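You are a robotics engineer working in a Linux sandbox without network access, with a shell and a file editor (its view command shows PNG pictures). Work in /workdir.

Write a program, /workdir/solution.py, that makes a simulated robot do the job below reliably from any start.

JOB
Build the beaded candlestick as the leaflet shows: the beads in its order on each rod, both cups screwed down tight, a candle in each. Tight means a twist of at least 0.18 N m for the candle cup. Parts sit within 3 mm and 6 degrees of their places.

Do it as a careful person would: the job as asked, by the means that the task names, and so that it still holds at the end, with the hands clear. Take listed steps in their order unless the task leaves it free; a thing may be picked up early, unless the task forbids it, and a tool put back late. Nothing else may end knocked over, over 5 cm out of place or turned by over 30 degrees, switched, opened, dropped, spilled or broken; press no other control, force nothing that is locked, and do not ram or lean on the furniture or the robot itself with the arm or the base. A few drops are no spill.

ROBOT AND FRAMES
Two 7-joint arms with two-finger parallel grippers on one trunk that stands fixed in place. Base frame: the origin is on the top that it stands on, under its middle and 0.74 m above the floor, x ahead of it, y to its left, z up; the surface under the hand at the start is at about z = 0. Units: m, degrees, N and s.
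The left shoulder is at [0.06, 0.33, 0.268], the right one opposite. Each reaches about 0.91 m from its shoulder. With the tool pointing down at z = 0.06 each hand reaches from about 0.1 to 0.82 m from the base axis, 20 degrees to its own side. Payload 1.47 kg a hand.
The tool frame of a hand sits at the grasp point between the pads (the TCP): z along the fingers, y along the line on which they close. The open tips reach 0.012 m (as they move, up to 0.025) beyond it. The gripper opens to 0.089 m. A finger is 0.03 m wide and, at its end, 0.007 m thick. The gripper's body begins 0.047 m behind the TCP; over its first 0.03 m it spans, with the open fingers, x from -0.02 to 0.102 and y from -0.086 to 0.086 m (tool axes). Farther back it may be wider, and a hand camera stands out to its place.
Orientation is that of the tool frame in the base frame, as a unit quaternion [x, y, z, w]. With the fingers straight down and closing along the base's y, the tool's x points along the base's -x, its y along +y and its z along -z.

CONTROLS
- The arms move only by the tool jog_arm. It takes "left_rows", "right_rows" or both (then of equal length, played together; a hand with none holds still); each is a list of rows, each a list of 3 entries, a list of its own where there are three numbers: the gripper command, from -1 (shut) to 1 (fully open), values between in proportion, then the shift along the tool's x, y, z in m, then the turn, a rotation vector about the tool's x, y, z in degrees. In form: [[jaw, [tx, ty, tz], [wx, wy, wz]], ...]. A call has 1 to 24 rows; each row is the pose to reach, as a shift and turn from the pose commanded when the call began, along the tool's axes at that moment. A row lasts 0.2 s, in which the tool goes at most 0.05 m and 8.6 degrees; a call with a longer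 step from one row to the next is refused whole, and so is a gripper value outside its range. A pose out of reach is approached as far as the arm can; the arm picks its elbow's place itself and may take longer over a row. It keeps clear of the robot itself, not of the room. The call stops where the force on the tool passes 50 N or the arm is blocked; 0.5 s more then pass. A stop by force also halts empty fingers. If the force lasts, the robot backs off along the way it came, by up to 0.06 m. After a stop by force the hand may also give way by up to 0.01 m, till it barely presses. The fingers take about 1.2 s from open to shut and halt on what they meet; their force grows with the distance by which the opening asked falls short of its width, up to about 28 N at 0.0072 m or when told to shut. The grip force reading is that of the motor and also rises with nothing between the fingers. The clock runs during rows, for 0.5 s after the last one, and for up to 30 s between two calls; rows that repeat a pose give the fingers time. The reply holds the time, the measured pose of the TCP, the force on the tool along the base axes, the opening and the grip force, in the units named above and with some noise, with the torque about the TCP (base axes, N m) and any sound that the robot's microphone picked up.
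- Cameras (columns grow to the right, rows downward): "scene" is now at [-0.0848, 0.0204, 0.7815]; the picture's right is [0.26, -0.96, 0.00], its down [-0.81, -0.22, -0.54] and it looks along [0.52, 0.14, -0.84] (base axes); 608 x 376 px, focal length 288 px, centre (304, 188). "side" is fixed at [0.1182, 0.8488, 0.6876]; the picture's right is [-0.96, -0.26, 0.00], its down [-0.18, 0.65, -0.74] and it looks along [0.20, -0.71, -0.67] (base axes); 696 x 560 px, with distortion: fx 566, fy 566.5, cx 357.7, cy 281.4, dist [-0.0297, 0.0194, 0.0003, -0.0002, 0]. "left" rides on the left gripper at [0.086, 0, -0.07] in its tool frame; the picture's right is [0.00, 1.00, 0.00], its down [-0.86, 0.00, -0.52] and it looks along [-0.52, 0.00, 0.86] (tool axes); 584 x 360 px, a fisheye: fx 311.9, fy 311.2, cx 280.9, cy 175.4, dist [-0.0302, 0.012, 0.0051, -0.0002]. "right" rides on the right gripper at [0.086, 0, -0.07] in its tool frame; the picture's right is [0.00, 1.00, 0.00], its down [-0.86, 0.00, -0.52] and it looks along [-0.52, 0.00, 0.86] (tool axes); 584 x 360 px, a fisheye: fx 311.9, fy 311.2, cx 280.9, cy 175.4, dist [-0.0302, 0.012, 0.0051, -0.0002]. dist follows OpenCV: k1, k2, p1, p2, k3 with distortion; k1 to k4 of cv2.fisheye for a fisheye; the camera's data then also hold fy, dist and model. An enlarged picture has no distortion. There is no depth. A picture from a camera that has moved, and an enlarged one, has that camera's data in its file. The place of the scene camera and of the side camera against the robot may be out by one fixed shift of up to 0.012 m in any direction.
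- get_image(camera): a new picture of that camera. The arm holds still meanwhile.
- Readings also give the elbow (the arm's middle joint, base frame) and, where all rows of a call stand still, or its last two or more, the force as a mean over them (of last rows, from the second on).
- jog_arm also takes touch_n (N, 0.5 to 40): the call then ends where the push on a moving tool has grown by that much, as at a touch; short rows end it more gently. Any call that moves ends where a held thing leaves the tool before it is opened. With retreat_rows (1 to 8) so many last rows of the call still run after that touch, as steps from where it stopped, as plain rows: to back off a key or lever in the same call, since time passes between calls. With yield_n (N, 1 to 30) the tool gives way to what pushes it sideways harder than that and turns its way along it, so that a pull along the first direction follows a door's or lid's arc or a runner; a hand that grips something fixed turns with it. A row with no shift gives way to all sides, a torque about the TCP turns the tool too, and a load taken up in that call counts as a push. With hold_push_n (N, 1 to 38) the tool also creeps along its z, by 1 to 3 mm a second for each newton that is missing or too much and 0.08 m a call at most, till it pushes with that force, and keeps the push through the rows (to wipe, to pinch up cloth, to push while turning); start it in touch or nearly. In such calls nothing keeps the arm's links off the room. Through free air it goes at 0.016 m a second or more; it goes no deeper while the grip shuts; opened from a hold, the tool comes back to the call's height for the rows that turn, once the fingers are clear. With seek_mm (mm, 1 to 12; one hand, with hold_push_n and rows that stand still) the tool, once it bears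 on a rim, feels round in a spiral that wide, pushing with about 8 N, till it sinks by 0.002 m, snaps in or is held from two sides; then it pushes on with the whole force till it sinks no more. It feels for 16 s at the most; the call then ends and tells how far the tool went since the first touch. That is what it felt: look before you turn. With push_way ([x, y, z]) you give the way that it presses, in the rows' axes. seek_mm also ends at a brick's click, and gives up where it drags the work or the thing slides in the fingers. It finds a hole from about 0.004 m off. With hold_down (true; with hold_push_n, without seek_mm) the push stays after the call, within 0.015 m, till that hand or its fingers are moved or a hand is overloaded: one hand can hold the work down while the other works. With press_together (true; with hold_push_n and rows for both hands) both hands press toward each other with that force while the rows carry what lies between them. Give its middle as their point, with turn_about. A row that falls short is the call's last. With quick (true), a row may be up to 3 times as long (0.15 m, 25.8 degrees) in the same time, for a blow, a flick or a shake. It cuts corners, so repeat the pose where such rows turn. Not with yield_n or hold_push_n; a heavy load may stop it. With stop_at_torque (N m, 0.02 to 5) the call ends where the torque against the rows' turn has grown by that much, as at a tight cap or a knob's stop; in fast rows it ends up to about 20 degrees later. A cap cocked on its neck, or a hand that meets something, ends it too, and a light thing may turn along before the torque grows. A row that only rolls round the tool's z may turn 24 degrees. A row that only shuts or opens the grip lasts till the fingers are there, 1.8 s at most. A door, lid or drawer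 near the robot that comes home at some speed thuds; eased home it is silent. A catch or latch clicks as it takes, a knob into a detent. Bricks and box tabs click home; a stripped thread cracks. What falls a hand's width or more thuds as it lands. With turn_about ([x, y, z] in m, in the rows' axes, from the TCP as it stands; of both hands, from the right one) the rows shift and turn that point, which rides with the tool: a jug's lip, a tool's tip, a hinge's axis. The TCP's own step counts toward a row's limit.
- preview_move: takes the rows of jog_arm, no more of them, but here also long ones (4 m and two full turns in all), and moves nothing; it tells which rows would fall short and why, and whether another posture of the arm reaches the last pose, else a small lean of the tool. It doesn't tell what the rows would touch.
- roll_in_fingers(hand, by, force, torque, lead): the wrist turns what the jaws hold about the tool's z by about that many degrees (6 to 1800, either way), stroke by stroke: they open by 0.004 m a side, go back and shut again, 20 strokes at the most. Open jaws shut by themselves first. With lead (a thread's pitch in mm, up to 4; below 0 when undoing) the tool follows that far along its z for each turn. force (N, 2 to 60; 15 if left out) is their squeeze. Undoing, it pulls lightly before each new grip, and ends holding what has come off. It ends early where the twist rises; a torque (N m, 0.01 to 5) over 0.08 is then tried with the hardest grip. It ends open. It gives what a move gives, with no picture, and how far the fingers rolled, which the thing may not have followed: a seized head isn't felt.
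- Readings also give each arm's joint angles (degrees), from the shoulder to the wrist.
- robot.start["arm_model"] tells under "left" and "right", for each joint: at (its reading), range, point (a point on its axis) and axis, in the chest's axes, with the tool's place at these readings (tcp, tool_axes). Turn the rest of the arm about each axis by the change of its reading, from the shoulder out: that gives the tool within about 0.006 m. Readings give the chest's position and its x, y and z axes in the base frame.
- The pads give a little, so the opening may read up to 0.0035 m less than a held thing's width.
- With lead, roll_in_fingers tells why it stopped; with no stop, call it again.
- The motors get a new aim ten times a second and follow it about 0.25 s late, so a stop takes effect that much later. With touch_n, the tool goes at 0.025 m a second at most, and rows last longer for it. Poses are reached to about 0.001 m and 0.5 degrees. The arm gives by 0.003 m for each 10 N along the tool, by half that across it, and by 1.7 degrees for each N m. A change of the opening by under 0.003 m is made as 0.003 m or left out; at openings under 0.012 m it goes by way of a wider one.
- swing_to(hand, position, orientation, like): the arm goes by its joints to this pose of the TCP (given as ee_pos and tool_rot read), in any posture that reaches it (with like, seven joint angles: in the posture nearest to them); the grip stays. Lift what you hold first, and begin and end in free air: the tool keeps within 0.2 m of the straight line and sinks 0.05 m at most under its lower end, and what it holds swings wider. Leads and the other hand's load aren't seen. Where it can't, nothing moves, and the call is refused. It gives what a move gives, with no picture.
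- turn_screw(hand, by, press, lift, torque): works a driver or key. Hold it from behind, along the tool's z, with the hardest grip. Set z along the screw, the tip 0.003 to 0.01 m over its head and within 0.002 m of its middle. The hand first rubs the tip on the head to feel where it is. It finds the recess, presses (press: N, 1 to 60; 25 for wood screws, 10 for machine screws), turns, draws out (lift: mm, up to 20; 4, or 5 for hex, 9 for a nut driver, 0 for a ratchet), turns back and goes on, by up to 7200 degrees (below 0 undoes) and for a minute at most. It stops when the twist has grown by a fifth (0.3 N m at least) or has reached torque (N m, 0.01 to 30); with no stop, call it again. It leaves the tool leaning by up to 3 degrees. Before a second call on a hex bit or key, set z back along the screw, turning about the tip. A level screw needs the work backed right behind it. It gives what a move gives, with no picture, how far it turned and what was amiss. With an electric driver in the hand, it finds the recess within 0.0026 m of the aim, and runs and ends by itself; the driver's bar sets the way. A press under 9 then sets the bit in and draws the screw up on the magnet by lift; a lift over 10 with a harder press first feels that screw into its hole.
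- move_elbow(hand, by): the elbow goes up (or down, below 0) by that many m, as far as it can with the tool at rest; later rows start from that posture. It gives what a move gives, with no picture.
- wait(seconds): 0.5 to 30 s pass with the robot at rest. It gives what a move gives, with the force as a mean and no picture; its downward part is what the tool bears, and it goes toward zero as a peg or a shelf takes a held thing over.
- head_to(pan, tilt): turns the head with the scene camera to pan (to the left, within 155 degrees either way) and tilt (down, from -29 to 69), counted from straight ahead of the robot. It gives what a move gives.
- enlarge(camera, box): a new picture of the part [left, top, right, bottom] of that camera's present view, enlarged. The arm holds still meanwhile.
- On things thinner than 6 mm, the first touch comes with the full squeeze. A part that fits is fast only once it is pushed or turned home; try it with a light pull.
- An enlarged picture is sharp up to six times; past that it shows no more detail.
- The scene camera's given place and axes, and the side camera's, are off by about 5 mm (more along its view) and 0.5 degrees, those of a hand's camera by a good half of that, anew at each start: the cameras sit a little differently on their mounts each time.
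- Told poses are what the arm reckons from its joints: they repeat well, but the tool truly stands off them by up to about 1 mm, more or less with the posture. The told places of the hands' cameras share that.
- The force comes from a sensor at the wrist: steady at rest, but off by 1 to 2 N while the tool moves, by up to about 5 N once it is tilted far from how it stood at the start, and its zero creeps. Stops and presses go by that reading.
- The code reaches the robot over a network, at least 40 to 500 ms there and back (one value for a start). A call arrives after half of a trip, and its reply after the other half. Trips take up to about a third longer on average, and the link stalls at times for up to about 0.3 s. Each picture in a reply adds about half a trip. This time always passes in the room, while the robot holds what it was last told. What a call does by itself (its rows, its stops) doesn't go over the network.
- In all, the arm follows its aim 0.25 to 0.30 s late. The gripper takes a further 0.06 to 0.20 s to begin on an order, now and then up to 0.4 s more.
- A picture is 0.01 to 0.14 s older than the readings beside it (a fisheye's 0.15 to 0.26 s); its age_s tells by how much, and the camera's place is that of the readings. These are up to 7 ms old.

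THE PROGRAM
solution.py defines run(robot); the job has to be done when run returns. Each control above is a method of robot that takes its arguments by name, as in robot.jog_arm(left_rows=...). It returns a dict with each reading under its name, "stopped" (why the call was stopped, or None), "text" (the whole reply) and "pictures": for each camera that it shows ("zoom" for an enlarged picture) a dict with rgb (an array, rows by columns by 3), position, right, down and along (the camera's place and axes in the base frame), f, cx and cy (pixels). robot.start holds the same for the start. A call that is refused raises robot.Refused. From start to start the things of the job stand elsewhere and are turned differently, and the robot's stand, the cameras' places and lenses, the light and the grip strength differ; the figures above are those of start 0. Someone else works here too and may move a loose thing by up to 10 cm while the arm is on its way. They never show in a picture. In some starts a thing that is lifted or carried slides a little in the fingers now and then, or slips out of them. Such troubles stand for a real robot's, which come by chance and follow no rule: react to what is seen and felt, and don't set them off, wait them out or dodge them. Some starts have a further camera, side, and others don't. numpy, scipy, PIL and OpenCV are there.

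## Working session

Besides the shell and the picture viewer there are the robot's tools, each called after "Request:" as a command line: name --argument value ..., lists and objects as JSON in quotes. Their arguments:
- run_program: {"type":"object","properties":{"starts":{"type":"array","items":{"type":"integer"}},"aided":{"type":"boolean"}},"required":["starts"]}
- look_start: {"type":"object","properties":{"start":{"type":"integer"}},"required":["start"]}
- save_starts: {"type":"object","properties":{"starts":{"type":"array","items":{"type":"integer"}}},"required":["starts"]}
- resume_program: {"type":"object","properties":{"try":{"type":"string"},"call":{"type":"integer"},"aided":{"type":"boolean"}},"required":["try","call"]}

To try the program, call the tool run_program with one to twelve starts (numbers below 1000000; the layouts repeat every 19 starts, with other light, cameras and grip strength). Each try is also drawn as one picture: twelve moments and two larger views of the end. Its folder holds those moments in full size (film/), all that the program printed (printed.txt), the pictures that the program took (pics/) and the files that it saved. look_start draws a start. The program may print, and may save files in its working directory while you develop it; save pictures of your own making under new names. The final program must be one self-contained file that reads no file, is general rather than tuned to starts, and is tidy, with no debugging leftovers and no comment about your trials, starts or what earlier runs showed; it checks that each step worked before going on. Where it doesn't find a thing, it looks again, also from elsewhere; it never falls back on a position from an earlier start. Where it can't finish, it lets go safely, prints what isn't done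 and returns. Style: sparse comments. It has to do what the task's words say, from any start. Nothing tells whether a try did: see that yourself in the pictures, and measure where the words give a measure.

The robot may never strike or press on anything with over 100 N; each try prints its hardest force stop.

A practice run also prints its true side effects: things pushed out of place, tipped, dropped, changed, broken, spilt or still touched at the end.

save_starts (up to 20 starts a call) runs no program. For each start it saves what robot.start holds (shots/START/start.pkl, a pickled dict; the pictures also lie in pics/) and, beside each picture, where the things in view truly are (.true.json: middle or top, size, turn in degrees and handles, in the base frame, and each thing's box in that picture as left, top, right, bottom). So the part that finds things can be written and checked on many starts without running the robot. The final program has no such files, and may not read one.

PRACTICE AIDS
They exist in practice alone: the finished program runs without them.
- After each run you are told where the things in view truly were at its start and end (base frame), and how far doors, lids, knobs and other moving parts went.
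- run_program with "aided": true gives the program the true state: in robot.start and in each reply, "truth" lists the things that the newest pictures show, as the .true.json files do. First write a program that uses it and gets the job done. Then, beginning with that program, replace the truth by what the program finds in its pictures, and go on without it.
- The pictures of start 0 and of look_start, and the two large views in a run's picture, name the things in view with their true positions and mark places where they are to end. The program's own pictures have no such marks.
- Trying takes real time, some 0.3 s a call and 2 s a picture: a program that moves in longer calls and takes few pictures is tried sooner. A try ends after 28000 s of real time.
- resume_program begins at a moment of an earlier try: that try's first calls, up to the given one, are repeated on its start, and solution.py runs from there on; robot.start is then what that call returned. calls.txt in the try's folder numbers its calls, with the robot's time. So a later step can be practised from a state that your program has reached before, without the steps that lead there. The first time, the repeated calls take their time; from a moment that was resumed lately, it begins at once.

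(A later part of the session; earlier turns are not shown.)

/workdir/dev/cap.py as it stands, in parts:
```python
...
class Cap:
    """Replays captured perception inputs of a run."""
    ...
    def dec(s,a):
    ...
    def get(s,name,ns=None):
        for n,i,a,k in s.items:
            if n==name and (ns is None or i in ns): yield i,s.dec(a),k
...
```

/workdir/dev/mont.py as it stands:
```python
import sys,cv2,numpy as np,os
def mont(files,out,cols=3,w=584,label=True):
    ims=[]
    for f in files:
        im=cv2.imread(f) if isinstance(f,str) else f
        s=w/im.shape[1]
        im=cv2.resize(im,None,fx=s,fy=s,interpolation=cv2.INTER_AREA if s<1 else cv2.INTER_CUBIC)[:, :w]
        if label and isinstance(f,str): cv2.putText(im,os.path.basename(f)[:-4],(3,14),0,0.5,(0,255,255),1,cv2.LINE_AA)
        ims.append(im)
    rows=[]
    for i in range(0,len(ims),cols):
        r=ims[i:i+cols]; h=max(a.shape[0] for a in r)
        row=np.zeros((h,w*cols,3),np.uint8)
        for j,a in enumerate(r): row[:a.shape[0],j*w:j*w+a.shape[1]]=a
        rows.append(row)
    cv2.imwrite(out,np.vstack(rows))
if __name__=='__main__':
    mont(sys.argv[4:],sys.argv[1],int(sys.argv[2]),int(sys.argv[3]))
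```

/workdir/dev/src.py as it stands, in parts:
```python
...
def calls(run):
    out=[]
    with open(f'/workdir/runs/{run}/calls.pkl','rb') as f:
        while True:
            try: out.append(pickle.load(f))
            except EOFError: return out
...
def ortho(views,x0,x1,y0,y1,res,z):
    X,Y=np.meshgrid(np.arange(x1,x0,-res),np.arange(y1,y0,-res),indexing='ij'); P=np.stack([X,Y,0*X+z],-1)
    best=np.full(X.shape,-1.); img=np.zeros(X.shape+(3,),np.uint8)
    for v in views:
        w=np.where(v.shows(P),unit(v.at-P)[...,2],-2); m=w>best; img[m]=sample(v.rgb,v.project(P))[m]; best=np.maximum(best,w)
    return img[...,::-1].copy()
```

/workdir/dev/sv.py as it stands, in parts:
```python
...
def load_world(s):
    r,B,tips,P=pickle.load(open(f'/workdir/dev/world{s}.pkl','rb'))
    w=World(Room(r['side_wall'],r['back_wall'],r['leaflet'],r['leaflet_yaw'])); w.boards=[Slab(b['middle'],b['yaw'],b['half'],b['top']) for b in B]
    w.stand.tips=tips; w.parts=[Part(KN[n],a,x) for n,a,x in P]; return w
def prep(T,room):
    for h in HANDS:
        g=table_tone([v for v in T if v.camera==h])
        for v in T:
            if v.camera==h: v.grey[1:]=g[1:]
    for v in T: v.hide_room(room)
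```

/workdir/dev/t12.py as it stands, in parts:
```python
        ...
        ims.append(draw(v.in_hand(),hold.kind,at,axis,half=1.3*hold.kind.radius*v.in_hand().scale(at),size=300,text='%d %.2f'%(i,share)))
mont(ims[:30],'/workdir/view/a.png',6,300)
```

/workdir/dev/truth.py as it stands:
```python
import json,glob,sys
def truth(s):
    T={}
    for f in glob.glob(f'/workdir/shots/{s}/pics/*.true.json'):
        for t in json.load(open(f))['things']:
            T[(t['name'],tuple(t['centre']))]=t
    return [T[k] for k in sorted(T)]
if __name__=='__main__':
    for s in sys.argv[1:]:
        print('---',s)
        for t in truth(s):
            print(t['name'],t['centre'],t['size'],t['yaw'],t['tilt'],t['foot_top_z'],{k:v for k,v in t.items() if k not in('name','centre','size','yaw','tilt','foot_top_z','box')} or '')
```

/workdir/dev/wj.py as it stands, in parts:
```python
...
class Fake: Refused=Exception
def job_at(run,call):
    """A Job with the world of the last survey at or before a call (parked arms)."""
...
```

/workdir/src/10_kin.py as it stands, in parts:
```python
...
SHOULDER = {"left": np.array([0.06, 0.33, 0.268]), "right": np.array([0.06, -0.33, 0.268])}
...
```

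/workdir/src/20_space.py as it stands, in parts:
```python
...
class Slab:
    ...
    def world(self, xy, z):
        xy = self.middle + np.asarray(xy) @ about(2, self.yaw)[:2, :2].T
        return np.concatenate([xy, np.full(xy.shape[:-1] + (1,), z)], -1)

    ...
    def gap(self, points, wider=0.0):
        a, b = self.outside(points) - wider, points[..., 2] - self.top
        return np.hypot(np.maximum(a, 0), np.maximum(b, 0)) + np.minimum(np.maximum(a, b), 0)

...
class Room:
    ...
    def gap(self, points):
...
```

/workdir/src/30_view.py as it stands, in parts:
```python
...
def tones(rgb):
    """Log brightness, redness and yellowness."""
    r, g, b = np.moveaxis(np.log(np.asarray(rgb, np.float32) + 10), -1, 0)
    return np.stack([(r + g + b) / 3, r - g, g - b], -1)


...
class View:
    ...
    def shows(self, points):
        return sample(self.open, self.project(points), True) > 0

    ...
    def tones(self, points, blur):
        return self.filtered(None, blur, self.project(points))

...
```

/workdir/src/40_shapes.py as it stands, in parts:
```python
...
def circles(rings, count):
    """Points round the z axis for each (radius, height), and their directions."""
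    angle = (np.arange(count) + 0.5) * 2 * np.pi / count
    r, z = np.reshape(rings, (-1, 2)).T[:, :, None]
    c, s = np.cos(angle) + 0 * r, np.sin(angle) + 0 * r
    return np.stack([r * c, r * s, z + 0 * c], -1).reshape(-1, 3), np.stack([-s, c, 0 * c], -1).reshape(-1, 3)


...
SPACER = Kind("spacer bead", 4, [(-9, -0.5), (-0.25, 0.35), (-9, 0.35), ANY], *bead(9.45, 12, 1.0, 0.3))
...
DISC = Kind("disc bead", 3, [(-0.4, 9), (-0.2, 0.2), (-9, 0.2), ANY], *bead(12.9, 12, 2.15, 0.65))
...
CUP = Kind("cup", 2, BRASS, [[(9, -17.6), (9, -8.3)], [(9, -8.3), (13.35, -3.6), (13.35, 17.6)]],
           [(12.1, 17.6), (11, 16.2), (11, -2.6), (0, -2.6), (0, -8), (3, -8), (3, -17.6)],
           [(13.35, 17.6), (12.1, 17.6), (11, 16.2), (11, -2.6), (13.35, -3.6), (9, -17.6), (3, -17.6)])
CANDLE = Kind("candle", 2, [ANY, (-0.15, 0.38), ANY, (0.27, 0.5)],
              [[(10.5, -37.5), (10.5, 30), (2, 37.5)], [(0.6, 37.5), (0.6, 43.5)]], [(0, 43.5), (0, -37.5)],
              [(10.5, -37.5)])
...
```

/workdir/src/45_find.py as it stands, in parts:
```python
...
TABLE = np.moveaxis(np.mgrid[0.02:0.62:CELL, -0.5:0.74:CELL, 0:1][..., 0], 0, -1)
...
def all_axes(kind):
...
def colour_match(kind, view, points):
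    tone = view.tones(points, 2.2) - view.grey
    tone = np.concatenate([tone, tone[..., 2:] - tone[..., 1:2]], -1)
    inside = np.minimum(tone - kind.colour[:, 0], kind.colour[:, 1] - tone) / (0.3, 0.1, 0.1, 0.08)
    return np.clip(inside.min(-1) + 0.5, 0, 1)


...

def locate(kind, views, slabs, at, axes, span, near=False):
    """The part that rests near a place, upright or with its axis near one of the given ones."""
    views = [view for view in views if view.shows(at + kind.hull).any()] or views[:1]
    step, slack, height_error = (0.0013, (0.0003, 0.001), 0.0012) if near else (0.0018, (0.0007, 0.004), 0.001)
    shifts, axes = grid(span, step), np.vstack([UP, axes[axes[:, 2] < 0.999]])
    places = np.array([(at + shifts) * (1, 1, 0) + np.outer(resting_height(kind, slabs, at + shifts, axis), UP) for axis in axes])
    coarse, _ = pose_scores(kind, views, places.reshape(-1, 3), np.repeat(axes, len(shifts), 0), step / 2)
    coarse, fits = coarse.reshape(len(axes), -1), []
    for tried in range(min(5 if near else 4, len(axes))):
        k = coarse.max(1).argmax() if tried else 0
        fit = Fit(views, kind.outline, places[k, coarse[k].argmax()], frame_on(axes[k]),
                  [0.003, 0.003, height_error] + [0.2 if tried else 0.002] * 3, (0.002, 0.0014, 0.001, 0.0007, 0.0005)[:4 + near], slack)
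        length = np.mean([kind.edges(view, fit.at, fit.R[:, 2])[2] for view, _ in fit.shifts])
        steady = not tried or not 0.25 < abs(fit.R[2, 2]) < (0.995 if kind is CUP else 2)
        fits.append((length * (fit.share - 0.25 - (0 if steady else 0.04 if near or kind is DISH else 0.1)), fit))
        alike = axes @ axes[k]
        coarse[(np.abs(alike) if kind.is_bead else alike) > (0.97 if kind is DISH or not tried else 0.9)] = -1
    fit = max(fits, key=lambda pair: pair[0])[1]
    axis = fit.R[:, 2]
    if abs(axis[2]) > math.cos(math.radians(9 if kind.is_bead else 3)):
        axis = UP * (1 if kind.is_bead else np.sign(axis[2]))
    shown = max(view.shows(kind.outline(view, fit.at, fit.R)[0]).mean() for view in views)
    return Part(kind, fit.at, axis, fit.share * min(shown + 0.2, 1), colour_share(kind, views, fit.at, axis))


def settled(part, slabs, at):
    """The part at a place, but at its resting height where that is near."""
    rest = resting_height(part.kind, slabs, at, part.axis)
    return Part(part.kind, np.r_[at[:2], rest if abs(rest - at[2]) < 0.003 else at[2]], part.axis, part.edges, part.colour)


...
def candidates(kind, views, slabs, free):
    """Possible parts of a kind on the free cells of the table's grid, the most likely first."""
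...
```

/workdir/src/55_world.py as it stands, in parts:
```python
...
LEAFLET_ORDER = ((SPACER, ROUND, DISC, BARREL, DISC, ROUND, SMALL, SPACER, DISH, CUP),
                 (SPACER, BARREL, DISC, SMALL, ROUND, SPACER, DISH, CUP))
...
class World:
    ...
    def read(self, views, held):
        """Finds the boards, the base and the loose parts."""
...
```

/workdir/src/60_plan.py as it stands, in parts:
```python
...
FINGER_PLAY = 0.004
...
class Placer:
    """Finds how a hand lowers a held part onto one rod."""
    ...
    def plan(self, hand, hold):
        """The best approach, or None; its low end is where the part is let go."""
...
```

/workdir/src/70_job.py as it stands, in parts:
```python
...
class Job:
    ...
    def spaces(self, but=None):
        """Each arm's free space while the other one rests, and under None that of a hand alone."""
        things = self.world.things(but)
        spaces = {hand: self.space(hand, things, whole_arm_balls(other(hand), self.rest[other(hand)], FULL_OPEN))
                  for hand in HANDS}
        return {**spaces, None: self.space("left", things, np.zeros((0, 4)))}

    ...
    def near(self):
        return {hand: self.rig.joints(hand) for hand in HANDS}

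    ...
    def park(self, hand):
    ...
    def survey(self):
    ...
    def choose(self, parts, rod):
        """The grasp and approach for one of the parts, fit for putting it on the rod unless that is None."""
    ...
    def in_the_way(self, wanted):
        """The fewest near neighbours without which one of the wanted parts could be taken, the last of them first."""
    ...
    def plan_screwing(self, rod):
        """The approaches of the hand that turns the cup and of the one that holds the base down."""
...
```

Request:
run_program --starts '[10,11,12,13,14,15,16,17,18]' --aided true

```text
start 10: the program ran to its end; ended at 88 s after 66 calls; force stops 0; side effects: none; picture: runs/025_start10/film.png
truly, at the start (base frame, m): candlestick base middle [0.231, 0.085, 0.086], turned -154.0 degrees; spacer bead middle [0.249, 0.378, 0.015], turned 108.0 degrees; round bead middle [0.16, -0.058, 0.021], turned 25.0 degrees; disc bead middle [0.309, 0.418, 0.015], turned -18.0 degrees; barrel bead middle [0.206, -0.102, 0.023], turned -13.0 degrees; disc bead middle [0.331, 0.329, 0.015], turned -177.0 degrees; round bead middle [0.332, -0.141, 0.021], turned 18.0 degrees; small bead middle [0.314, 0.258, 0.019], turned -6.0 degrees; spacer bead middle [0.304, -0.093, 0.015], turned -41.0 degrees; drip dish middle [0.187, 0.468, 0.014], turned -90.0 degrees; beeswax candle middle [0.204, 0.344, 0.047], turned -75.0 degrees; spacer bead middle [0.293, 0.375, 0.015], turned -122.0 degrees; barrel bead middle [0.245, -0.107, 0.023], turned -90.0 degrees; disc bead middle [0.143, 0.379, 0.011], turned -60.0 degrees; small bead middle [0.172, 0.295, 0.019], turned -67.0 degrees; round bead middle [0.22, 0.163, 0.012], turned 92.0 degrees
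truly, at the end (base frame, m): candlestick base middle [0.231, 0.085, 0.086], turned -154.0 degrees; spacer bead middle [0.249, 0.378, 0.015], turned 108.0 degrees; round bead middle [0.16, -0.058, 0.021], turned 25.0 degrees; disc bead middle [0.309, 0.418, 0.015], turned -18.0 degrees; barrel bead middle [0.206, -0.102, 0.023], turned -13.0 degrees; disc bead middle [0.331, 0.329, 0.015], turned -177.0 degrees; round bead middle [0.332, -0.141, 0.021], turned 18.0 degrees; small bead middle [0.314, 0.258, 0.019], turned -6.0 degrees; spacer bead middle [0.304, -0.093, 0.015], turned -41.0 degrees; drip dish middle [0.187, 0.468, 0.014], turned -90.0 degrees; beeswax candle middle [0.204, 0.344, 0.047], turned -75.0 degrees; spacer bead middle [0.293, 0.375, 0.015], turned -122.0 degrees; barrel bead middle [0.245, -0.107, 0.023], turned -90.0 degrees; disc bead middle [0.143, 0.379, 0.011], turned -60.0 degrees; small bead middle [0.172, 0.295, 0.019], turned -67.0 degrees; round bead middle [0.22, 0.163, 0.012], turned 92.0 degrees
calls 66 t 88.3 real 150

start 11: the program ran to its end; ended at 59 s after 57 calls; force stops 0; side effects: none; picture: runs/025_start11/film.png
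truly, at the start (base frame, m): candlestick base middle [0.341, 0.145, 0.086], turned 36.0 degrees; spacer bead middle [0.32, 0.382, 0.015], turned 5.0 degrees; round bead middle [0.283, -0.049, 0.021], turned -88.0 degrees; disc bead middle [0.433, 0.333, 0.015], turned -16.0 degrees; barrel bead middle [0.288, -0.163, 0.023], turned -88.0 degrees; disc bead middle [0.239, 0.333, 0.012], turned 82.0 degrees; round bead middle [0.369, -0.184, 0.021], turned -69.0 degrees; small bead middle [0.434, 0.378, 0.019], turned 18.0 degrees; spacer bead middle [0.425, -0.099, 0.015], turned -121.0 degrees; drip dish middle [0.259, 0.41, 0.014], turned -130.0 degrees; beeswax candle middle [0.401, 0.5, 0.047], turned -2.0 degrees; spacer bead middle [0.387, 0.439, 0.015], turned 112.0 degrees; barrel bead middle [0.368, -0.093, 0.023], turned -164.0 degrees; disc bead middle [0.38, 0.34, 0.015], turned 170.0 degrees; small bead middle [0.285, 0.28, 0.019], turned -90.0 degrees; round bead middle [0.345, 0.28, 0.021], turned -90.0 degrees
truly, at the end (base frame, m): candlestick base middle [0.341, 0.145, 0.086], turned 36.0 degrees; spacer bead middle [0.32, 0.382, 0.015], turned 5.0 degrees; round bead middle [0.283, -0.049, 0.021], turned -88.0 degrees; disc bead middle [0.433, 0.333, 0.015], turned -16.0 degrees; barrel bead middle [0.288, -0.163, 0.023], turned -88.0 degrees; disc bead middle [0.239, 0.333, 0.012], turned 82.0 degrees; round bead middle [0.369, -0.184, 0.021], turned -69.0 degrees; small bead middle [0.434, 0.378, 0.019], turned 18.0 degrees; spacer bead middle [0.425, -0.099, 0.015], turned -121.0 degrees; drip dish middle [0.259, 0.41, 0.014], turned -130.0 degrees; beeswax candle middle [0.401, 0.5, 0.047], turned -2.0 degrees; spacer bead middle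 [0.387, 0.439, 0.015], turned 112.0 degrees; barrel bead middle [0.368, -0.093, 0.023], turned -164.0 degrees; disc bead middle [0.38, 0.34, 0.015], turned 170.0 degrees; small bead middle [0.285, 0.28, 0.019], turned -90.0 degrees; round bead middle [0.345, 0.28, 0.021], turned -90.0 degrees
calls 57 t 58.8 real 141

start 12: the program ran to its end; ended at 69 s after 59 calls; force stops 0; side effects: none; picture: runs/025_start12/film.png
truly, at the start (base frame, m): candlestick base middle [0.33, 0.14, 0.086], turned 44.0 degrees; spacer bead middle [0.366, 0.545, 0.015], turned -171.0 degrees; round bead middle [0.285, -0.012, 0.021], turned -89.0 degrees; disc bead middle [0.446, 0.472, 0.011], turned -39.0 degrees; barrel bead middle [0.354, -0.101, 0.023], turned 96.0 degrees; disc bead middle [0.242, 0.383, 0.011], turned -38.0 degrees; round bead middle [0.405, -0.087, 0.021], turned 150.0 degrees; small bead middle [0.285, 0.388, 0.019], turned 10.0 degrees; spacer bead middle [0.364, -0.149, 0.015], turned 85.0 degrees; drip dish middle [0.287, 0.518, 0.014], turned -90.0 degrees; beeswax candle middle [0.425, 0.381, 0.047], turned -17.0 degrees; spacer bead middle [0.237, 0.444, 0.009], turned -103.0 degrees; barrel bead middle [0.292, -0.086, 0.023], turned 161.0 degrees; disc bead middle [0.375, 0.45, 0.015], turned -42.0 degrees; small bead middle [0.354, 0.345, 0.019], turned 167.0 degrees; round bead middle [0.383, 0.261, 0.012], turned 72.0 degrees
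truly, at the end (base frame, m): candlestick base middle [0.33, 0.14, 0.086], turned 44.0 degrees; spacer bead middle [0.366, 0.545, 0.015], turned -171.0 degrees; round bead middle [0.285, -0.012, 0.021], turned -89.0 degrees; disc bead middle [0.446, 0.472, 0.011], turned -39.0 degrees; barrel bead middle [0.354, -0.101, 0.023], turned 96.0 degrees; disc bead middle [0.242, 0.383, 0.011], turned -38.0 degrees; round bead middle [0.405, -0.087, 0.021], turned 150.0 degrees; small bead middle [0.285, 0.388, 0.019], turned 10.0 degrees; spacer bead middle [0.364, -0.149, 0.015], turned 85.0 degrees; drip dish middle [0.287, 0.518, 0.014], turned -90.0 degrees; beeswax candle middle [0.425, 0.381, 0.047], turned -17.0 degrees; spacer bead middle [0.237, 0.444, 0.009], turned -103.0 degrees; barrel bead middle [0.292, -0.086, 0.023], turned 161.0 degrees; disc bead middle [0.375, 0.45, 0.015], turned -42.0 degrees; small bead middle [0.354, 0.345, 0.019], turned 167.0 degrees; round bead middle [0.383, 0.261, 0.012], turned 72.0 degrees
calls 59 t 68.9 real 137

start 13: the program ran to its end; ended at 66 s after 57 calls; force stops 0; side effects: none; picture: runs/025_start13/film.png
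truly, at the start (base frame, m): candlestick base middle [0.216, 0.163, 0.086], turned -57.0 degrees; spacer bead middle [0.26, 0.459, 0.015], turned 116.0 degrees; round bead middle [0.205, -0.091, 0.021], turned -158.0 degrees; disc bead middle [0.397, 0.43, 0.011], turned 122.0 degrees; barrel bead middle [0.306, -0.065, 0.023], turned -106.0 degrees; disc bead middle [0.189, 0.378, 0.012], turned 109.0 degrees; round bead middle [0.415, -0.106, 0.013], turned 84.0 degrees; small bead middle [0.351, 0.369, 0.019], turned -156.0 degrees; spacer bead middle [0.385, -0.06, 0.015], turned 166.0 degrees; drip dish middle [0.203, 0.534, 0.014], turned 70.0 degrees; beeswax candle middle [0.348, 0.461, 0.047], turned 175.0 degrees; spacer bead middle [0.333, 0.271, 0.006], turned -86.0 degrees; barrel bead middle [0.254, -0.072, 0.023], turned -126.0 degrees; disc bead middle [0.295, 0.387, 0.015], turned -90.0 degrees; small bead middle [0.326, 0.133, 0.01], turned -84.0 degrees; round bead middle [0.211, 0.274, 0.013], turned 2.0 degrees
truly, at the end (base frame, m): candlestick base middle [0.216, 0.163, 0.086], turned -57.0 degrees; spacer bead middle [0.26, 0.459, 0.015], turned 116.0 degrees; round bead middle [0.205, -0.091, 0.021], turned -158.0 degrees; disc bead middle [0.397, 0.43, 0.011], turned 122.0 degrees; barrel bead middle [0.306, -0.065, 0.023], turned -106.0 degrees; disc bead middle [0.189, 0.378, 0.012], turned 109.0 degrees; round bead middle [0.415, -0.106, 0.013], turned 84.0 degrees; small bead middle [0.351, 0.369, 0.019], turned -156.0 degrees; spacer bead middle [0.385, -0.06, 0.015], turned 166.0 degrees; drip dish middle [0.203, 0.534, 0.014], turned 70.0 degrees; beeswax candle middle [0.348, 0.461, 0.047], turned 175.0 degrees; spacer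 bead middle [0.333, 0.271, 0.006], turned -86.0 degrees; barrel bead middle [0.254, -0.072, 0.023], turned -126.0 degrees; disc bead middle [0.295, 0.387, 0.015], turned -90.0 degrees; small bead middle [0.326, 0.133, 0.01], turned -84.0 degrees; round bead middle [0.211, 0.274, 0.013], turned 2.0 degrees
calls 57 t 65.5 real 122

start 14: the program ran to its end; ended at 65 s after 54 calls; force stops 0; side effects: none; picture: runs/025_start14/film.png
truly, at the start (base frame, m): candlestick base middle [0.216, 0.155, 0.086], turned 121.0 degrees; spacer bead middle [0.264, 0.383, 0.015], turned 76.0 degrees; round bead middle [0.285, -0.027, 0.021], turned -45.0 degrees; disc bead middle [0.347, 0.468, 0.015], turned 125.0 degrees; barrel bead middle [0.206, -0.051, 0.023], turned 43.0 degrees; disc bead middle [0.31, 0.401, 0.015], turned -176.0 degrees; round bead middle [0.337, -0.258, 0.013], turned 4.0 degrees; small bead middle [0.348, 0.307, 0.019], turned 101.0 degrees; spacer bead middle [0.367, -0.054, 0.015], turned -37.0 degrees; drip dish middle [0.2, 0.568, 0.011], turned -164.0 degrees; beeswax candle middle [0.357, 0.55, 0.047], turned 176.0 degrees; spacer bead middle [0.42, 0.545, 0.006], turned -27.0 degrees; barrel bead middle [0.275, -0.098, 0.023], turned 7.0 degrees; disc bead middle [0.364, 0.364, 0.015], turned -146.0 degrees; small bead middle [0.15, 0.308, 0.011], turned 108.0 degrees; round bead middle [0.26, 0.284, 0.012], turned -48.0 degrees
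truly, at the end (base frame, m): candlestick base middle [0.216, 0.155, 0.086], turned 121.0 degrees; spacer bead middle [0.264, 0.383, 0.015], turned 76.0 degrees; round bead middle [0.285, -0.027, 0.021], turned -45.0 degrees; disc bead middle [0.347, 0.468, 0.015], turned 125.0 degrees; barrel bead middle [0.206, -0.051, 0.023], turned 43.0 degrees; disc bead middle [0.31, 0.401, 0.015], turned -176.0 degrees; round bead middle [0.337, -0.258, 0.013], turned 4.0 degrees; small bead middle [0.348, 0.307, 0.019], turned 101.0 degrees; spacer bead middle [0.367, -0.054, 0.015], turned -37.0 degrees; drip dish middle [0.2, 0.568, 0.011], turned -164.0 degrees; beeswax candle middle [0.357, 0.55, 0.047], turned 176.0 degrees; spacer bead middle [0.42, 0.545, 0.006], turned -27.0 degrees; barrel bead middle [0.275, -0.098, 0.023], turned 7.0 degrees; disc bead middle [0.364, 0.364, 0.015], turned -146.0 degrees; small bead middle [0.15, 0.308, 0.011], turned 108.0 degrees; round bead middle [0.26, 0.284, 0.012], turned -48.0 degrees
calls 54 t 64.6 real 120

start 15: the program ran to its end; ended at 65 s after 62 calls; force stops 0; side effects: none; picture: runs/025_start15/film.png
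truly, at the start (base frame, m): candlestick base middle [0.291, 0.17, 0.086], turned -9.0 degrees; spacer bead middle [0.36, 0.604, 0.006], turned 76.0 degrees; round bead middle [0.262, 0.01, 0.021], turned -132.0 degrees; disc bead middle [0.355, 0.444, 0.015], turned -90.0 degrees; barrel bead middle [0.268, -0.035, 0.023], turned 165.0 degrees; disc bead middle [0.234, 0.406, 0.015], turned 18.0 degrees; round bead middle [0.109, 0.001, 0.012], turned -64.0 degrees; small bead middle [0.282, 0.386, 0.019], turned -166.0 degrees; spacer bead middle [0.365, 0.017, 0.015], turned -57.0 degrees; drip dish middle [0.216, 0.54, 0.014], turned -65.0 degrees; beeswax candle middle [0.146, 0.386, 0.01], turned 90.0 degrees; spacer bead middle [0.389, 0.305, 0.015], turned 95.0 degrees; barrel bead middle [0.288, -0.093, 0.023], turned -52.0 degrees; disc bead middle [0.374, 0.379, 0.015], turned 4.0 degrees; small bead middle [0.21, 0.262, 0.01], turned -134.0 degrees; round bead middle [0.324, 0.34, 0.021], turned -117.0 degrees
truly, at the end (base frame, m): candlestick base middle [0.291, 0.17, 0.086], turned -9.0 degrees; spacer bead middle [0.36, 0.604, 0.006], turned 76.0 degrees; round bead middle [0.262, 0.01, 0.021], turned -132.0 degrees; disc bead middle [0.355, 0.444, 0.015], turned -90.0 degrees; barrel bead middle [0.268, -0.035, 0.023], turned 165.0 degrees; disc bead middle [0.234, 0.406, 0.015], turned 18.0 degrees; round bead middle [0.109, 0.001, 0.012], turned -64.0 degrees; small bead middle [0.282, 0.386, 0.019], turned -166.0 degrees; spacer bead middle [0.365, 0.017, 0.015], turned -57.0 degrees; drip dish middle [0.216, 0.54, 0.014], turned -65.0 degrees; beeswax candle middle [0.146, 0.386, 0.01], turned 90.0 degrees; spacer bead middle [0.389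, 0.305, 0.015], turned 95.0 degrees; barrel bead middle [0.288, -0.093, 0.023], turned -52.0 degrees; disc bead middle [0.374, 0.379, 0.015], turned 4.0 degrees; small bead middle [0.21, 0.262, 0.01], turned -134.0 degrees; round bead middle [0.324, 0.34, 0.021], turned -117.0 degrees
calls 62 t 64.9 real 148

start 16: the program ran to its end; ended at 69 s after 59 calls; force stops 0; side effects: none; picture: runs/025_start16/film.png
truly, at the start (base frame, m): candlestick base middle [0.182, 0.145, 0.086], turned 2.0 degrees; spacer bead middle [0.222, 0.514, 0.015], turned -6.0 degrees; round bead middle [0.164, -0.031, 0.021], turned 139.0 degrees; disc bead middle [0.292, 0.566, 0.011], turned -179.0 degrees; barrel bead middle [0.192, -0.09, 0.023], turned -134.0 degrees; disc bead middle [0.198, 0.404, 0.015], turned 46.0 degrees; round bead middle [0.388, -0.139, 0.012], turned 20.0 degrees; small bead middle [0.285, 0.357, 0.019], turned 165.0 degrees; spacer bead middle [0.305, 0.0, 0.015], turned -90.0 degrees; drip dish middle [0.158, 0.525, 0.014], turned -144.0 degrees; beeswax candle middle [0.245, 0.611, 0.011], turned -180.0 degrees; spacer bead middle [0.175, 0.353, 0.015], turned 140.0 degrees; barrel bead middle [0.153, 0.014, 0.023], turned 85.0 degrees; disc bead middle [0.319, 0.476, 0.015], turned 115.0 degrees; small bead middle [0.206, 0.309, 0.019], turned 179.0 degrees; round bead middle [0.245, 0.33, 0.021], turned -90.0 degrees
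truly, at the end (base frame, m): candlestick base middle [0.182, 0.145, 0.086], turned 2.0 degrees; spacer bead middle [0.222, 0.514, 0.015], turned -6.0 degrees; round bead middle [0.164, -0.031, 0.021], turned 139.0 degrees; disc bead middle [0.292, 0.566, 0.011], turned -179.0 degrees; barrel bead middle [0.192, -0.09, 0.023], turned -134.0 degrees; disc bead middle [0.198, 0.404, 0.015], turned 46.0 degrees; round bead middle [0.388, -0.139, 0.012], turned 20.0 degrees; small bead middle [0.285, 0.357, 0.019], turned 165.0 degrees; spacer bead middle [0.305, 0.0, 0.015], turned -90.0 degrees; drip dish middle [0.158, 0.525, 0.014], turned -144.0 degrees; beeswax candle middle [0.245, 0.611, 0.011], turned -180.0 degrees; spacer bead middle [0.175, 0.353, 0.015], turned 140.0 degrees; barrel bead middle [0.153, 0.014, 0.023], turned 85.0 degrees; disc bead middle [0.319, 0.476, 0.015], turned 115.0 degrees; small bead middle [0.206, 0.309, 0.019], turned 179.0 degrees; round bead middle [0.245, 0.33, 0.021], turned -90.0 degrees
calls 59 t 68.9 real 133

start 17: the program ran to its end; ended at 84 s after 63 calls; force stops 0; side effects: none; picture: runs/025_start17/film.png
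truly, at the start (base frame, m): candlestick base middle [0.354, 0.16, 0.086], turned 127.0 degrees; spacer bead middle [0.256, 0.44, 0.015], turned -55.0 degrees; round bead middle [0.259, -0.068, 0.021], turned -47.0 degrees; disc bead middle [0.408, 0.303, 0.015], turned -77.0 degrees; barrel bead middle [0.285, -0.114, 0.023], turned -90.0 degrees; disc bead middle [0.447, 0.54, 0.011], turned -155.0 degrees; round bead middle [0.371, -0.188, 0.021], turned 64.0 degrees; small bead middle [0.333, 0.358, 0.019], turned 97.0 degrees; spacer bead middle [0.436, -0.029, 0.015], turned 25.0 degrees; drip dish middle [0.287, 0.518, 0.014], turned -90.0 degrees; beeswax candle middle [0.418, 0.411, 0.047], turned 68.0 degrees; spacer bead middle [0.408, 0.373, 0.015], turned 172.0 degrees; barrel bead middle [0.322, -0.105, 0.023], turned 95.0 degrees; disc bead middle [0.35, 0.424, 0.015], turned 45.0 degrees; small bead middle [0.267, 0.305, 0.019], turned -17.0 degrees; round bead middle [0.353, 0.246, 0.014], turned 44.0 degrees
truly, at the end (base frame, m): candlestick base middle [0.354, 0.16, 0.086], turned 127.0 degrees; spacer bead middle [0.256, 0.44, 0.015], turned -55.0 degrees; round bead middle [0.259, -0.068, 0.021], turned -47.0 degrees; disc bead middle [0.408, 0.303, 0.015], turned -77.0 degrees; barrel bead middle [0.285, -0.114, 0.023], turned -90.0 degrees; disc bead middle [0.447, 0.54, 0.011], turned -155.0 degrees; round bead middle [0.371, -0.188, 0.021], turned 64.0 degrees; small bead middle [0.333, 0.358, 0.019], turned 97.0 degrees; spacer bead middle [0.436, -0.029, 0.015], turned 25.0 degrees; drip dish middle [0.287, 0.518, 0.014], turned -90.0 degrees; beeswax candle middle [0.418, 0.411, 0.047], turned 68.0 degrees; spacer bead middle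 [0.408, 0.373, 0.015], turned 172.0 degrees; barrel bead middle [0.322, -0.105, 0.023], turned 95.0 degrees; disc bead middle [0.35, 0.424, 0.015], turned 45.0 degrees; small bead middle [0.267, 0.305, 0.019], turned -17.0 degrees; round bead middle [0.353, 0.246, 0.014], turned 44.0 degrees
calls 63 t 83.4 real 136

start 18: the program ran to its end; ended at 98 s after 58 calls; force stops 0; side effects: none; picture: runs/025_start18/film.png
truly, at the start (base frame, m): candlestick base middle [0.229, 0.152, 0.086], turned 153.0 degrees; spacer bead middle [0.417, 0.507, 0.006], turned 131.0 degrees; round bead middle [0.202, -0.042, 0.021], turned -69.0 degrees; disc bead middle [0.355, 0.394, 0.015], turned -90.0 degrees; barrel bead middle [0.233, -0.125, 0.023], turned 60.0 degrees; disc bead middle [0.388, 0.355, 0.015], turned -177.0 degrees; round bead middle [0.362, -0.132, 0.021], turned -9.0 degrees; small bead middle [0.402, 0.418, 0.01], turned -43.0 degrees; spacer bead middle [0.383, -0.279, 0.015], turned 176.0 degrees; drip dish middle [0.197, 0.467, 0.013], turned 81.0 degrees; beeswax candle middle [0.304, 0.556, 0.01], turned 0.0 degrees; spacer bead middle [0.215, 0.331, 0.015], turned -108.0 degrees; barrel bead middle [0.333, -0.061, 0.023], turned 32.0 degrees; disc bead middle [0.385, 0.289, 0.015], turned 7.0 degrees; small bead middle [0.251, 0.269, 0.019], turned -54.0 degrees; round bead middle [0.295, 0.28, 0.021], turned -90.0 degrees
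truly, at the end (base frame, m): candlestick base middle [0.229, 0.152, 0.086], turned 153.0 degrees; spacer bead middle [0.417, 0.507, 0.006], turned 131.0 degrees; round bead middle [0.202, -0.042, 0.021], turned -69.0 degrees; disc bead middle [0.355, 0.394, 0.015], turned -90.0 degrees; barrel bead middle [0.233, -0.125, 0.023], turned 60.0 degrees; disc bead middle [0.388, 0.355, 0.015], turned -177.0 degrees; round bead middle [0.362, -0.132, 0.021], turned -9.0 degrees; small bead middle [0.402, 0.418, 0.01], turned -43.0 degrees; spacer bead middle [0.383, -0.279, 0.015], turned 176.0 degrees; drip dish middle [0.197, 0.467, 0.013], turned 81.0 degrees; beeswax candle middle [0.304, 0.556, 0.01], turned 0.0 degrees; spacer bead middle [0.215, 0.331, 0.015], turned -108.0 degrees; barrel bead middle [0.333, -0.061, 0.023], turned 32.0 degrees; disc bead middle [0.385, 0.289, 0.015], turned 7.0 degrees; small bead middle [0.251, 0.269, 0.019], turned -54.0 degrees; round bead middle [0.295, 0.28, 0.021], turned -90.0 degrees
calls 58 t 98.2 real 145
```

```bash
cd /workdir/dev
cat > t9.py <<'E'
from wj import *
def job_for(s):
    if s>=10: return job_at(f'025_start{s}',999)
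    f=Fake(); f.start=calls(f'015_start{s}')[0][2]; j=Job(f); j.world=load_world(s)
    def swing(hand,q): j.rig.state={**j.rig.state,hand+'_joint angles':np.degrees(q)}
    j.swing=swing
    for h in('right','left'): j.park(h)
    return j
if __name__=='__main__':
  for s in map(int,sys.argv[1:]):
    j=job_for(s); st=j.world.stand; line=''; T0=time.time()
    miss=[(t['name'],t['centre']) for t in truth(s) if NAME.get(t['name'].split()[0]) and not any(np.linalg.norm(p.at-t['centre'])<0.008 and p.kind is NAME[t['name'].split()[0]] for p in j.world.parts)]
    line+='n%d miss %s weak %s'%(len(j.world.parts),miss,[(p.kind.name,p.at.round(2),round(p.score,2)) for p in j.world.parts if 0<p.score<0.38])
    steps=[r for i in range(10) for r in(0,1) if i<len(LEAFLET_ORDER[r])]+[1,0]
    for rod in steps:
        kind=(LEAFLET_ORDER[rod]+(CANDLE,))[len(st.stacks[rod])]; t0=time.time()
        parts=[p for p in j.world.parts if p.kind is kind]
        b=j.choose(parts,rod); part=parts[0]
        if not b or b[0].cost>3:
            r=j.choose(parts,None); line+=' | %s direct %s rough %s %s'%(kind.name[:4],b and '%.1f'%b[0].cost,r and '%.1f'%r[0].cost,[(p.at.round(3),p.axis.round(1)) for p in parts] if not(r or b) else '')
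            if not b and not r: line+=' WAY %s'%[p.kind.name for p in j.in_the_way(parts)]
            b=b or r
        if b:
            g,d=b; part=g.part
            if g.opening<2*(kind.radius+FINGER_PLAY)-1e-6: line+=' | %s tight'%kind.name[:4]
            if not g.rough:
                pl=Placer(st,rod,j.spaces(),j.near()); o=pl.plan(d.hand,g.hold); fall=(o.low+o.R@g.hold.bottom)[2]-pl.seat
                if fall>0.075: line+=' | %s fall %.0f'%(kind.name[:4],1000*fall)
        j.world.parts.remove(part); st.stacks[rod].append(kind)
        if kind is CUP:
            try: ov,pr=j.plan_screwing(rod); line+=' [%s %.1f %.1f]'%(ov.hand[0],ov.cost,pr.cost)
            except Trouble as e: line+=' [FAIL]'
            st.tight[rod]=True
    print(s,'%.0fs'%(time.time()-T0),line,flush=True)
E
(python3 t9.py 0 1 2 3 4 5 6 7 8 9 > /tmp/a.txt 2>&1 &); python3 t9.py 10 11 12 13 14 15 16 17 18; sleep 20; cat /tmp/a.txt
```

```text
10 14s n20 miss [] weak [] | spac fall 87 | disc direct None rough None [(array([0.143, 0.377, 0.011]), array([-0.7, -0. ,  0.7]))] WAY ['candle'] [r 0.6 0.6] | cup direct 4.1 rough 2.6  [l 0.5 0.8]
11 13s n20 miss [] weak [] | spac fall 87 [l 0.5 0.8] [l 0.5 0.8]
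12 13s n20 miss [] weak [] [l 0.4 0.9] [l 0.5 1.0]
13 13s n20 miss [] weak [] [r 0.9 0.5] [l 0.9 0.6]
14 15s n20 miss [] weak [] | spac fall 87 | smal direct None rough 1.6  [l 1.1 0.6] [l 0.5 0.7]
15 13s n20 miss [] weak [] [r 0.6 1.0] [l 0.4 0.9] | cand direct None rough 2.0 
16 14s n20 miss [('spacer bead', [0.305, 0.0, 0.015])] weak [('spacer bead', array([0.25, 0.57, 0.01]), np.float64(0.35))] | spac direct 3.3 rough 2.8  [r 0.7 2.1] [l 0.8 1.0]
17 13s n20 miss [] weak [] | spac fall 87 | roun direct 4.1 rough 1.1  | roun tight | roun direct None rough 2.4  [l 0.4 1.1] | cup direct 4.5 rough 4.5  | cup tight [r 0.6 0.6]
18 16s n20 miss [] weak [] | cup direct None rough 1.0  [l 1.0 0.7] | cup direct None rough None [(array([ 0.332, -0.244,  0.022]), array([ 0.1, -1. ,  0. ]))] WAY [] [r 0.7 0.5]
0 14s n20 miss [] weak [] | spac fall 87 [r 0.7 0.7] | cup direct 3.5 rough 4.7  | cup tight [l 0.5 0.7]
1 12s n20 miss [] weak [] [l 1.1 0.6] | cup direct 4.6 rough 4.4  | cup tight [l 0.5 0.7]
2 13s n20 miss [] weak [] [l 1.1 0.7] [r 0.7 0.7]
3 12s n20 miss [('spacer bead', [0.224, -0.187, 0.006])] weak [] | spac fall 87 | spac direct None rough None [(array([0.067, 0.004, 0.01 ]), array([-0. ,  1. ,  0.2]))] WAY [] [l 0.4 0.8] [r 0.6 0.7]
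4 13s n20 miss [] weak [] | spac fall 87 [l 0.5 0.7] [r 0.6 0.5] | cand direct None rough 1.4 
5 16s n20 miss [] weak [] | spac fall 87 | spac direct None rough 3.8  | spac tight | spac direct None rough None [(array([0.141, 0.278, 0.01 ]), array([-0.7, -0.1,  0.7]))] WAY ['candle'] [l 0.5 1.1] | cup direct None rough 1.3  [r 0.6 0.6]
6 12s n20 miss [] weak [] | spac fall 87 [l 0.5 1.1] | cup direct 3.3 rough 1.1  [l 0.4 0.8]
7 13s n20 miss [] weak [] | spac fall 87 [r 0.7 1.2] | cup direct 4.3 rough 4.3  | cup tight [r 0.7 0.5] | cand direct None rough 1.3 
8 12s n20 miss [] weak [] [l 0.4 0.8] [l 0.4 0.9]
9 13s n20 miss [] weak [] | spac fall 87 [r 0.6 0.5] [l 0.4 0.6]
```

```bash
cd /workdir/dev; cat sv.py; cat > t24.py <<'E'
from wj import *
ims=[]
for s,at in((18,(.332,-.244)),(16,(.305,0)),(16,(.25,.57)),(17,None),(10,(.143,.377)),(15,(.146,.386))):
    c=Cap(f'025_start{s}'); n,i,a,k=[it for it in c.items if it[0]=='read'][0]; views=c.dec(a)[1]; j=job_at(f'025_start{s}',999)
    for p in ([np.r_[at,0.012]] if at else [p.at for p in j.world.parts if p.kind is CUP]):
        im=ortho(views,p[0]-.06,p[0]+.06,p[1]-.06,p[1]+.06,0.0003,p[2]); cv2.putText(im,str(s),(5,20),0,.7,(0,0,255)); ims.append(im[:400,:400])
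ims+=[0*ims[0]]*(-len(ims)%4)
cv2.imwrite('/workdir/view/a.png',np.vstack([np.hstack(ims[i:i+4]) for i in range(0,len(ims),4)]))
E
python3 t24.py
```

```text
from src import *
import os
OFFS=pickle.load(open('/workdir/dev/offs.pkl','rb'))
def survey(s):
    V=views_of(f'015_start{s}',{h:OFFS[s,h] for h in HANDS})
    return V,[v for v in V if v.box[1]==0 and v.box[3]==205]
def scatter(groups,xr,yr,size=600,title=''):
    im=np.full((size,size,3),255,np.uint8)
    f=lambda p:(int((p[0]-xr[0])/(xr[1]-xr[0])*size),int((yr[1]-p[1])/(yr[1]-yr[0])*size))
    for a in np.arange(-3,3,0.2):
        cv2.line(im,f((a,yr[0])),f((a,yr[1])),(230,230,230)); cv2.line(im,f((xr[0],a)),f((xr[1],a)),(230,230,230))
        cv2.putText(im,'%.1f'%a,(f((a,0))[0]-8,size-3),0,0.35,(0,0,0)); cv2.putText(im,'%.1f'%a,(0,f((0,a))[1]+3),0,0.35,(0,0,0))
    for col,P in groups:
        for p in P: cv2.circle(im,f(p),1,col,-1)
    cv2.putText(im,title,(40,15),0,0.5,(0,0,0)); return im
def draw(v,shape,at,axis,half=None,size=150,text=''):
    c=v.project(at); half=half or 1.5*shape.size*v.scale(at); k=size/2/half
    M=np.array([[k,0,size/2-k*c[0]],[0,k,size/2-k*c[1]]]); im=cv2.warpAffine(v.rgb[...,::-1].copy(),M,(size,size),flags=cv2.INTER_CUBIC)
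    for p in v.project(shape.edges(v,at,axis)[0])@M[:,:2].T+M[:,2]: cv2.circle(im,tuple(int(a*8) for a in p),6,(255,0,255),-1,cv2.LINE_AA,3)
    for i,t in enumerate(text.split('\n')): cv2.putText(im,t,(2,11+11*i),0,0.36,(255,0,0),1,cv2.LINE_AA)
    return im
def bestview(T,at): return max(T,key=lambda v:v.shows(at+0.015*CORNERS).sum()+unit(v.at-at)[2]*0.5)
NAME={'spacer':SPACER,'round':ROUND,'disc':DISC,'barrel':BARREL,'small':SMALL,'drip':DISH,'beeswax':CANDLE}
KN={k.name:k for k in KINDS}
def load_world(s):
    r,B,tips,P=pickle.load(open(f'/workdir/dev/world{s}.pkl','rb'))
    w=World(Room(r['side_wall'],r['back_wall'],r['leaflet'],r['leaflet_yaw'])); w.boards=[Slab(b['middle'],b['yaw'],b['half'],b['top']) for b in B]
    w.stand.tips=tips; w.parts=[Part(KN[n],a,x) for n,a,x in P]; return w
def prep(T,room):
    for h in HANDS:
        g=table_tone([v for v in T if v.camera==h])
        for v in T:
            if v.camera==h: v.grey[1:]=g[1:]
    for v in T: v.hide_room(room)
```

View /workdir/view/a.png

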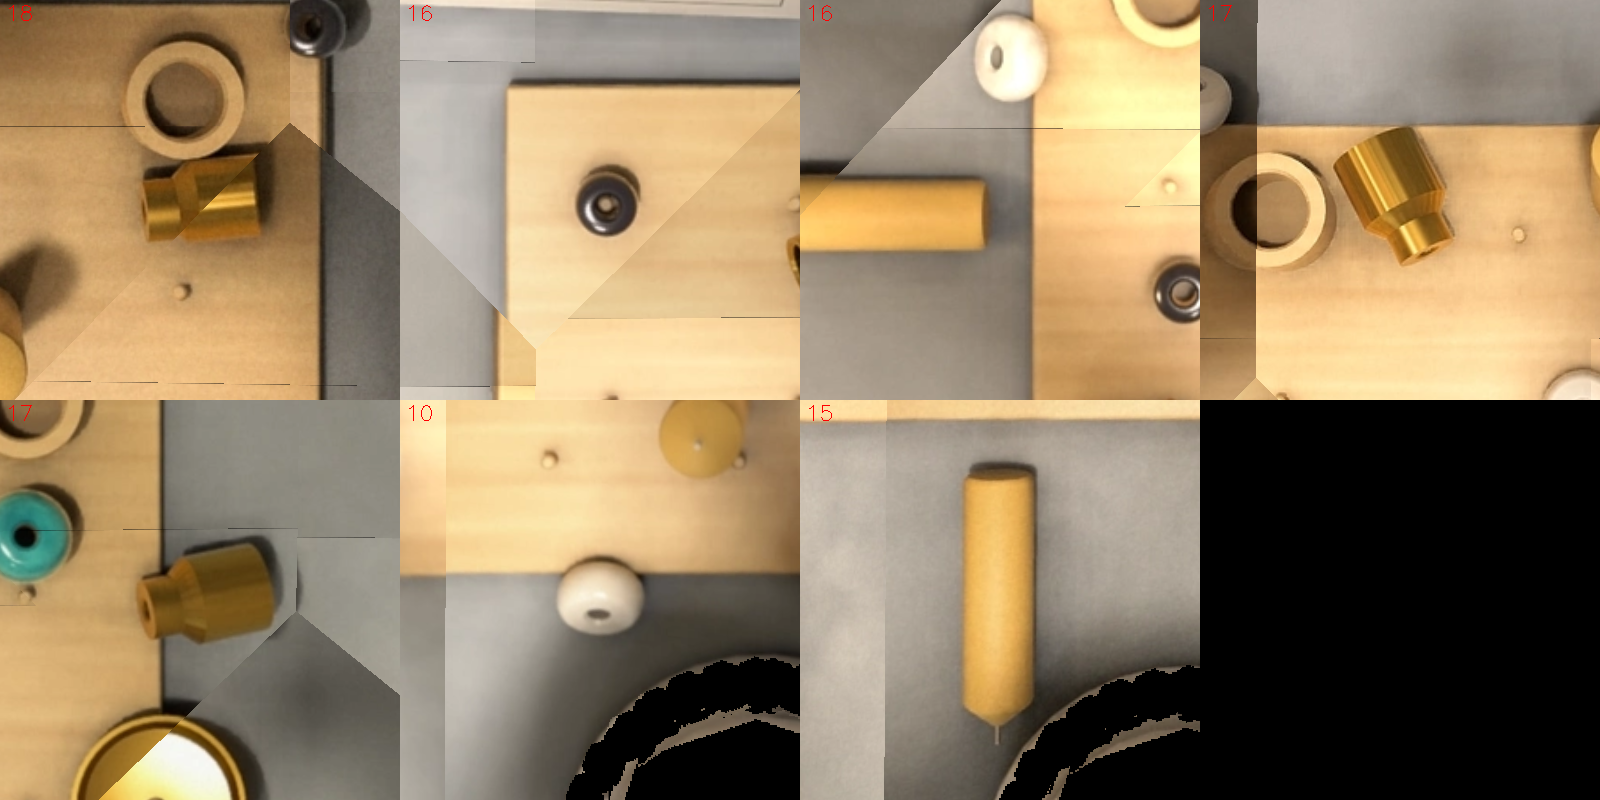

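```bash
cd /workdir/dev; cat > t25.py <<'E'
from wj import *
c=Cap('025_start16'); n,i,a,k=[it for it in c.items if it[0]=='read'][0]; views=c.dec(a)[1]; j=job_at('025_start16',999); w=j.world
at=np.array([.305,0,.015])
for v in views:
    if v.shows(at+SPACER.hull).any():
        pts=at+circles([(0.0068,z) for z in(-.004,0,.004)],10)[0]
        print(v.index,v.camera,v.shows(at+SPACER.hull).mean().round(2),v.grey.round(2),np.median(v.tones(pts,2.2)-v.grey,0).round(2),colour_match(SPACER,v,pts).mean().round(2))
p=locate(SPACER,views,w.slabs,at,all_axes(SPACER),0.004); print(p.at,p.axis,p.edges,p.colour,p.score)
for k,p in zip(range(16),candidates(SPACER,views,w.slabs,np.ones(TABLE.shape[:2],bool))): print(p.at.round(3),'%.2f %.2f %.2f'%(p.edges,p.colour,p.score))
print([(p.kind.name,p.at.round(3),round(p.score,2)) for p in w.parts if np.linalg.norm(p.at-at)<0.04])
E
python3 t25.py
```

```text
30 left 1.0 [5.18 0.05 0.07] [-1.05  0.13  0.07] 0.95
43 right 1.0 [5.22 0.02 0.03] [-0.87  0.15  0.11] 0.79
47 right 1.0 [4.97 0.02 0.03] [-0.73  0.13  0.05] 0.74
[ 0.3029 -0.0017  0.0148] [0. 0. 1.] 0.34578319587329825 0.7332742465439663 0.34578319587329825
[0.177 0.354 0.015] 0.49 0.74 0.49
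[0.223 0.515 0.015] 0.52 0.82 0.52
[0.222 0.002 0.014] 0.44 0.81 0.44
[ 0.303 -0.002  0.015] 0.35 0.73 0.35
[ 0.581 -0.473  0.01 ] 0.35 0.91 0.35
[ 0.075 -0.04   0.01 ] 0.24 0.96 0.24
[0.248 0.566 0.017] 0.35 0.62 0.35
[ 0.048 -0.002  0.009] 0.25 0.88 0.25
[ 0.048 -0.039  0.01 ] 0.32 0.96 0.32
[ 0.581 -0.486  0.01 ] 0.36 0.57 0.36
[ 0.397 -0.069  0.009] 0.18 0.65 0.18
[ 0.121 -0.324  0.01 ] 0.23 0.58 0.23
[ 0.017 -0.043  0.01 ] 0.21 0.88 0.21
[ 0.042 -0.016  0.009] 0.22 0.79 0.22
[0.413 0.046 0.009] 0.30 0.44 0.27
[ 0.03  -0.047  0.01 ] 0.23 0.93 0.23
[]
```

```bash
cd /workdir/dev; cat > t26.py <<'E'
from wj import *
import src
S=open('/workdir/src/45_find.py').read()
def views_for(s):
    if s>=10:
        c=Cap(f'025_start{s}'); n,i,a,k=[it for it in c.items if it[0]=='read'][0]; return c.dec(a)[:2]
    V,T=survey(s); room=load_world(s).room; prep(T,room); return room,T
if __name__=='__main__':
  for s in map(int,sys.argv[2:]):
    room,views=views_for(s); w=World(room); w.read(views,[]); line=''
    free = room.gap(TABLE) > 0.005
    for foot in ((0, 0, 0), *SHOULDER.values()): free &= np.linalg.norm((TABLE - foot)[..., :2], axis=-1) > 0.066
    for p in w.parts:
        if p.kind not in(SPACER,DISC): free&=np.linalg.norm((TABLE - p.at)[..., :2], axis=-1) > p.kind.radius
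    for sl in sys.argv[1].split(','):
        exec(S[S.index('def locate('):S.index('def settled')].replace('(0.0007, 0.004)','(%s, 0.004)'%sl),src.__dict__)
        for kind in(SPACER,DISC):
            sc=sorted((p.score for k,p in zip(range(12),src.candidates(kind,views,w.slabs,free))),reverse=True)+[0,0]
            line+=' | %s %s'%(kind.name[:2],' '.join('%.2f'%x for x in sc[kind.count-2:kind.count+1]))
        line+='   '
    exec(S[S.index('def locate('):S.index('def settled')],src.__dict__)
    print(s,line,flush=True)
E
(python3 t26.py 0.0007,0.0015 0 1 2 3 4 5 6 7 8 9 > /tmp/a.txt 2>&1 &); python3 t26.py 0.0007,0.0015 10 11 12 13 14 15 16 17 18; sleep 45; cat /tmp/a.txt
```

```text
10  | sp 0.45 0.45 0.28 | di 0.55 0.49 0.32    | sp 0.47 0.45 0.29 | di 0.56 0.49 0.31   
11  | sp 0.45 0.44 0.28 | di 0.66 0.54 0.33    | sp 0.46 0.46 0.29 | di 0.65 0.54 0.33   
12  | sp 0.50 0.46 0.26 | di 0.68 0.62 0.33    | sp 0.49 0.46 0.26 | di 0.68 0.62 0.32   
13  | sp 0.46 0.45 0.33 | di 0.66 0.53 0.23    | sp 0.46 0.46 0.31 | di 0.68 0.53 0.23   
14  | sp 0.51 0.45 0.35 | di 0.59 0.54 0.32    | sp 0.52 0.47 0.36 | di 0.60 0.53 0.33   
15  | sp 0.44 0.43 0.32 | di 0.53 0.51 0.30    | sp 0.46 0.43 0.42 | di 0.54 0.51 0.29   
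Still running in the background as job /tmp/bash_jobs.1000/4459f6e1a9d9 (pid 12342).
```

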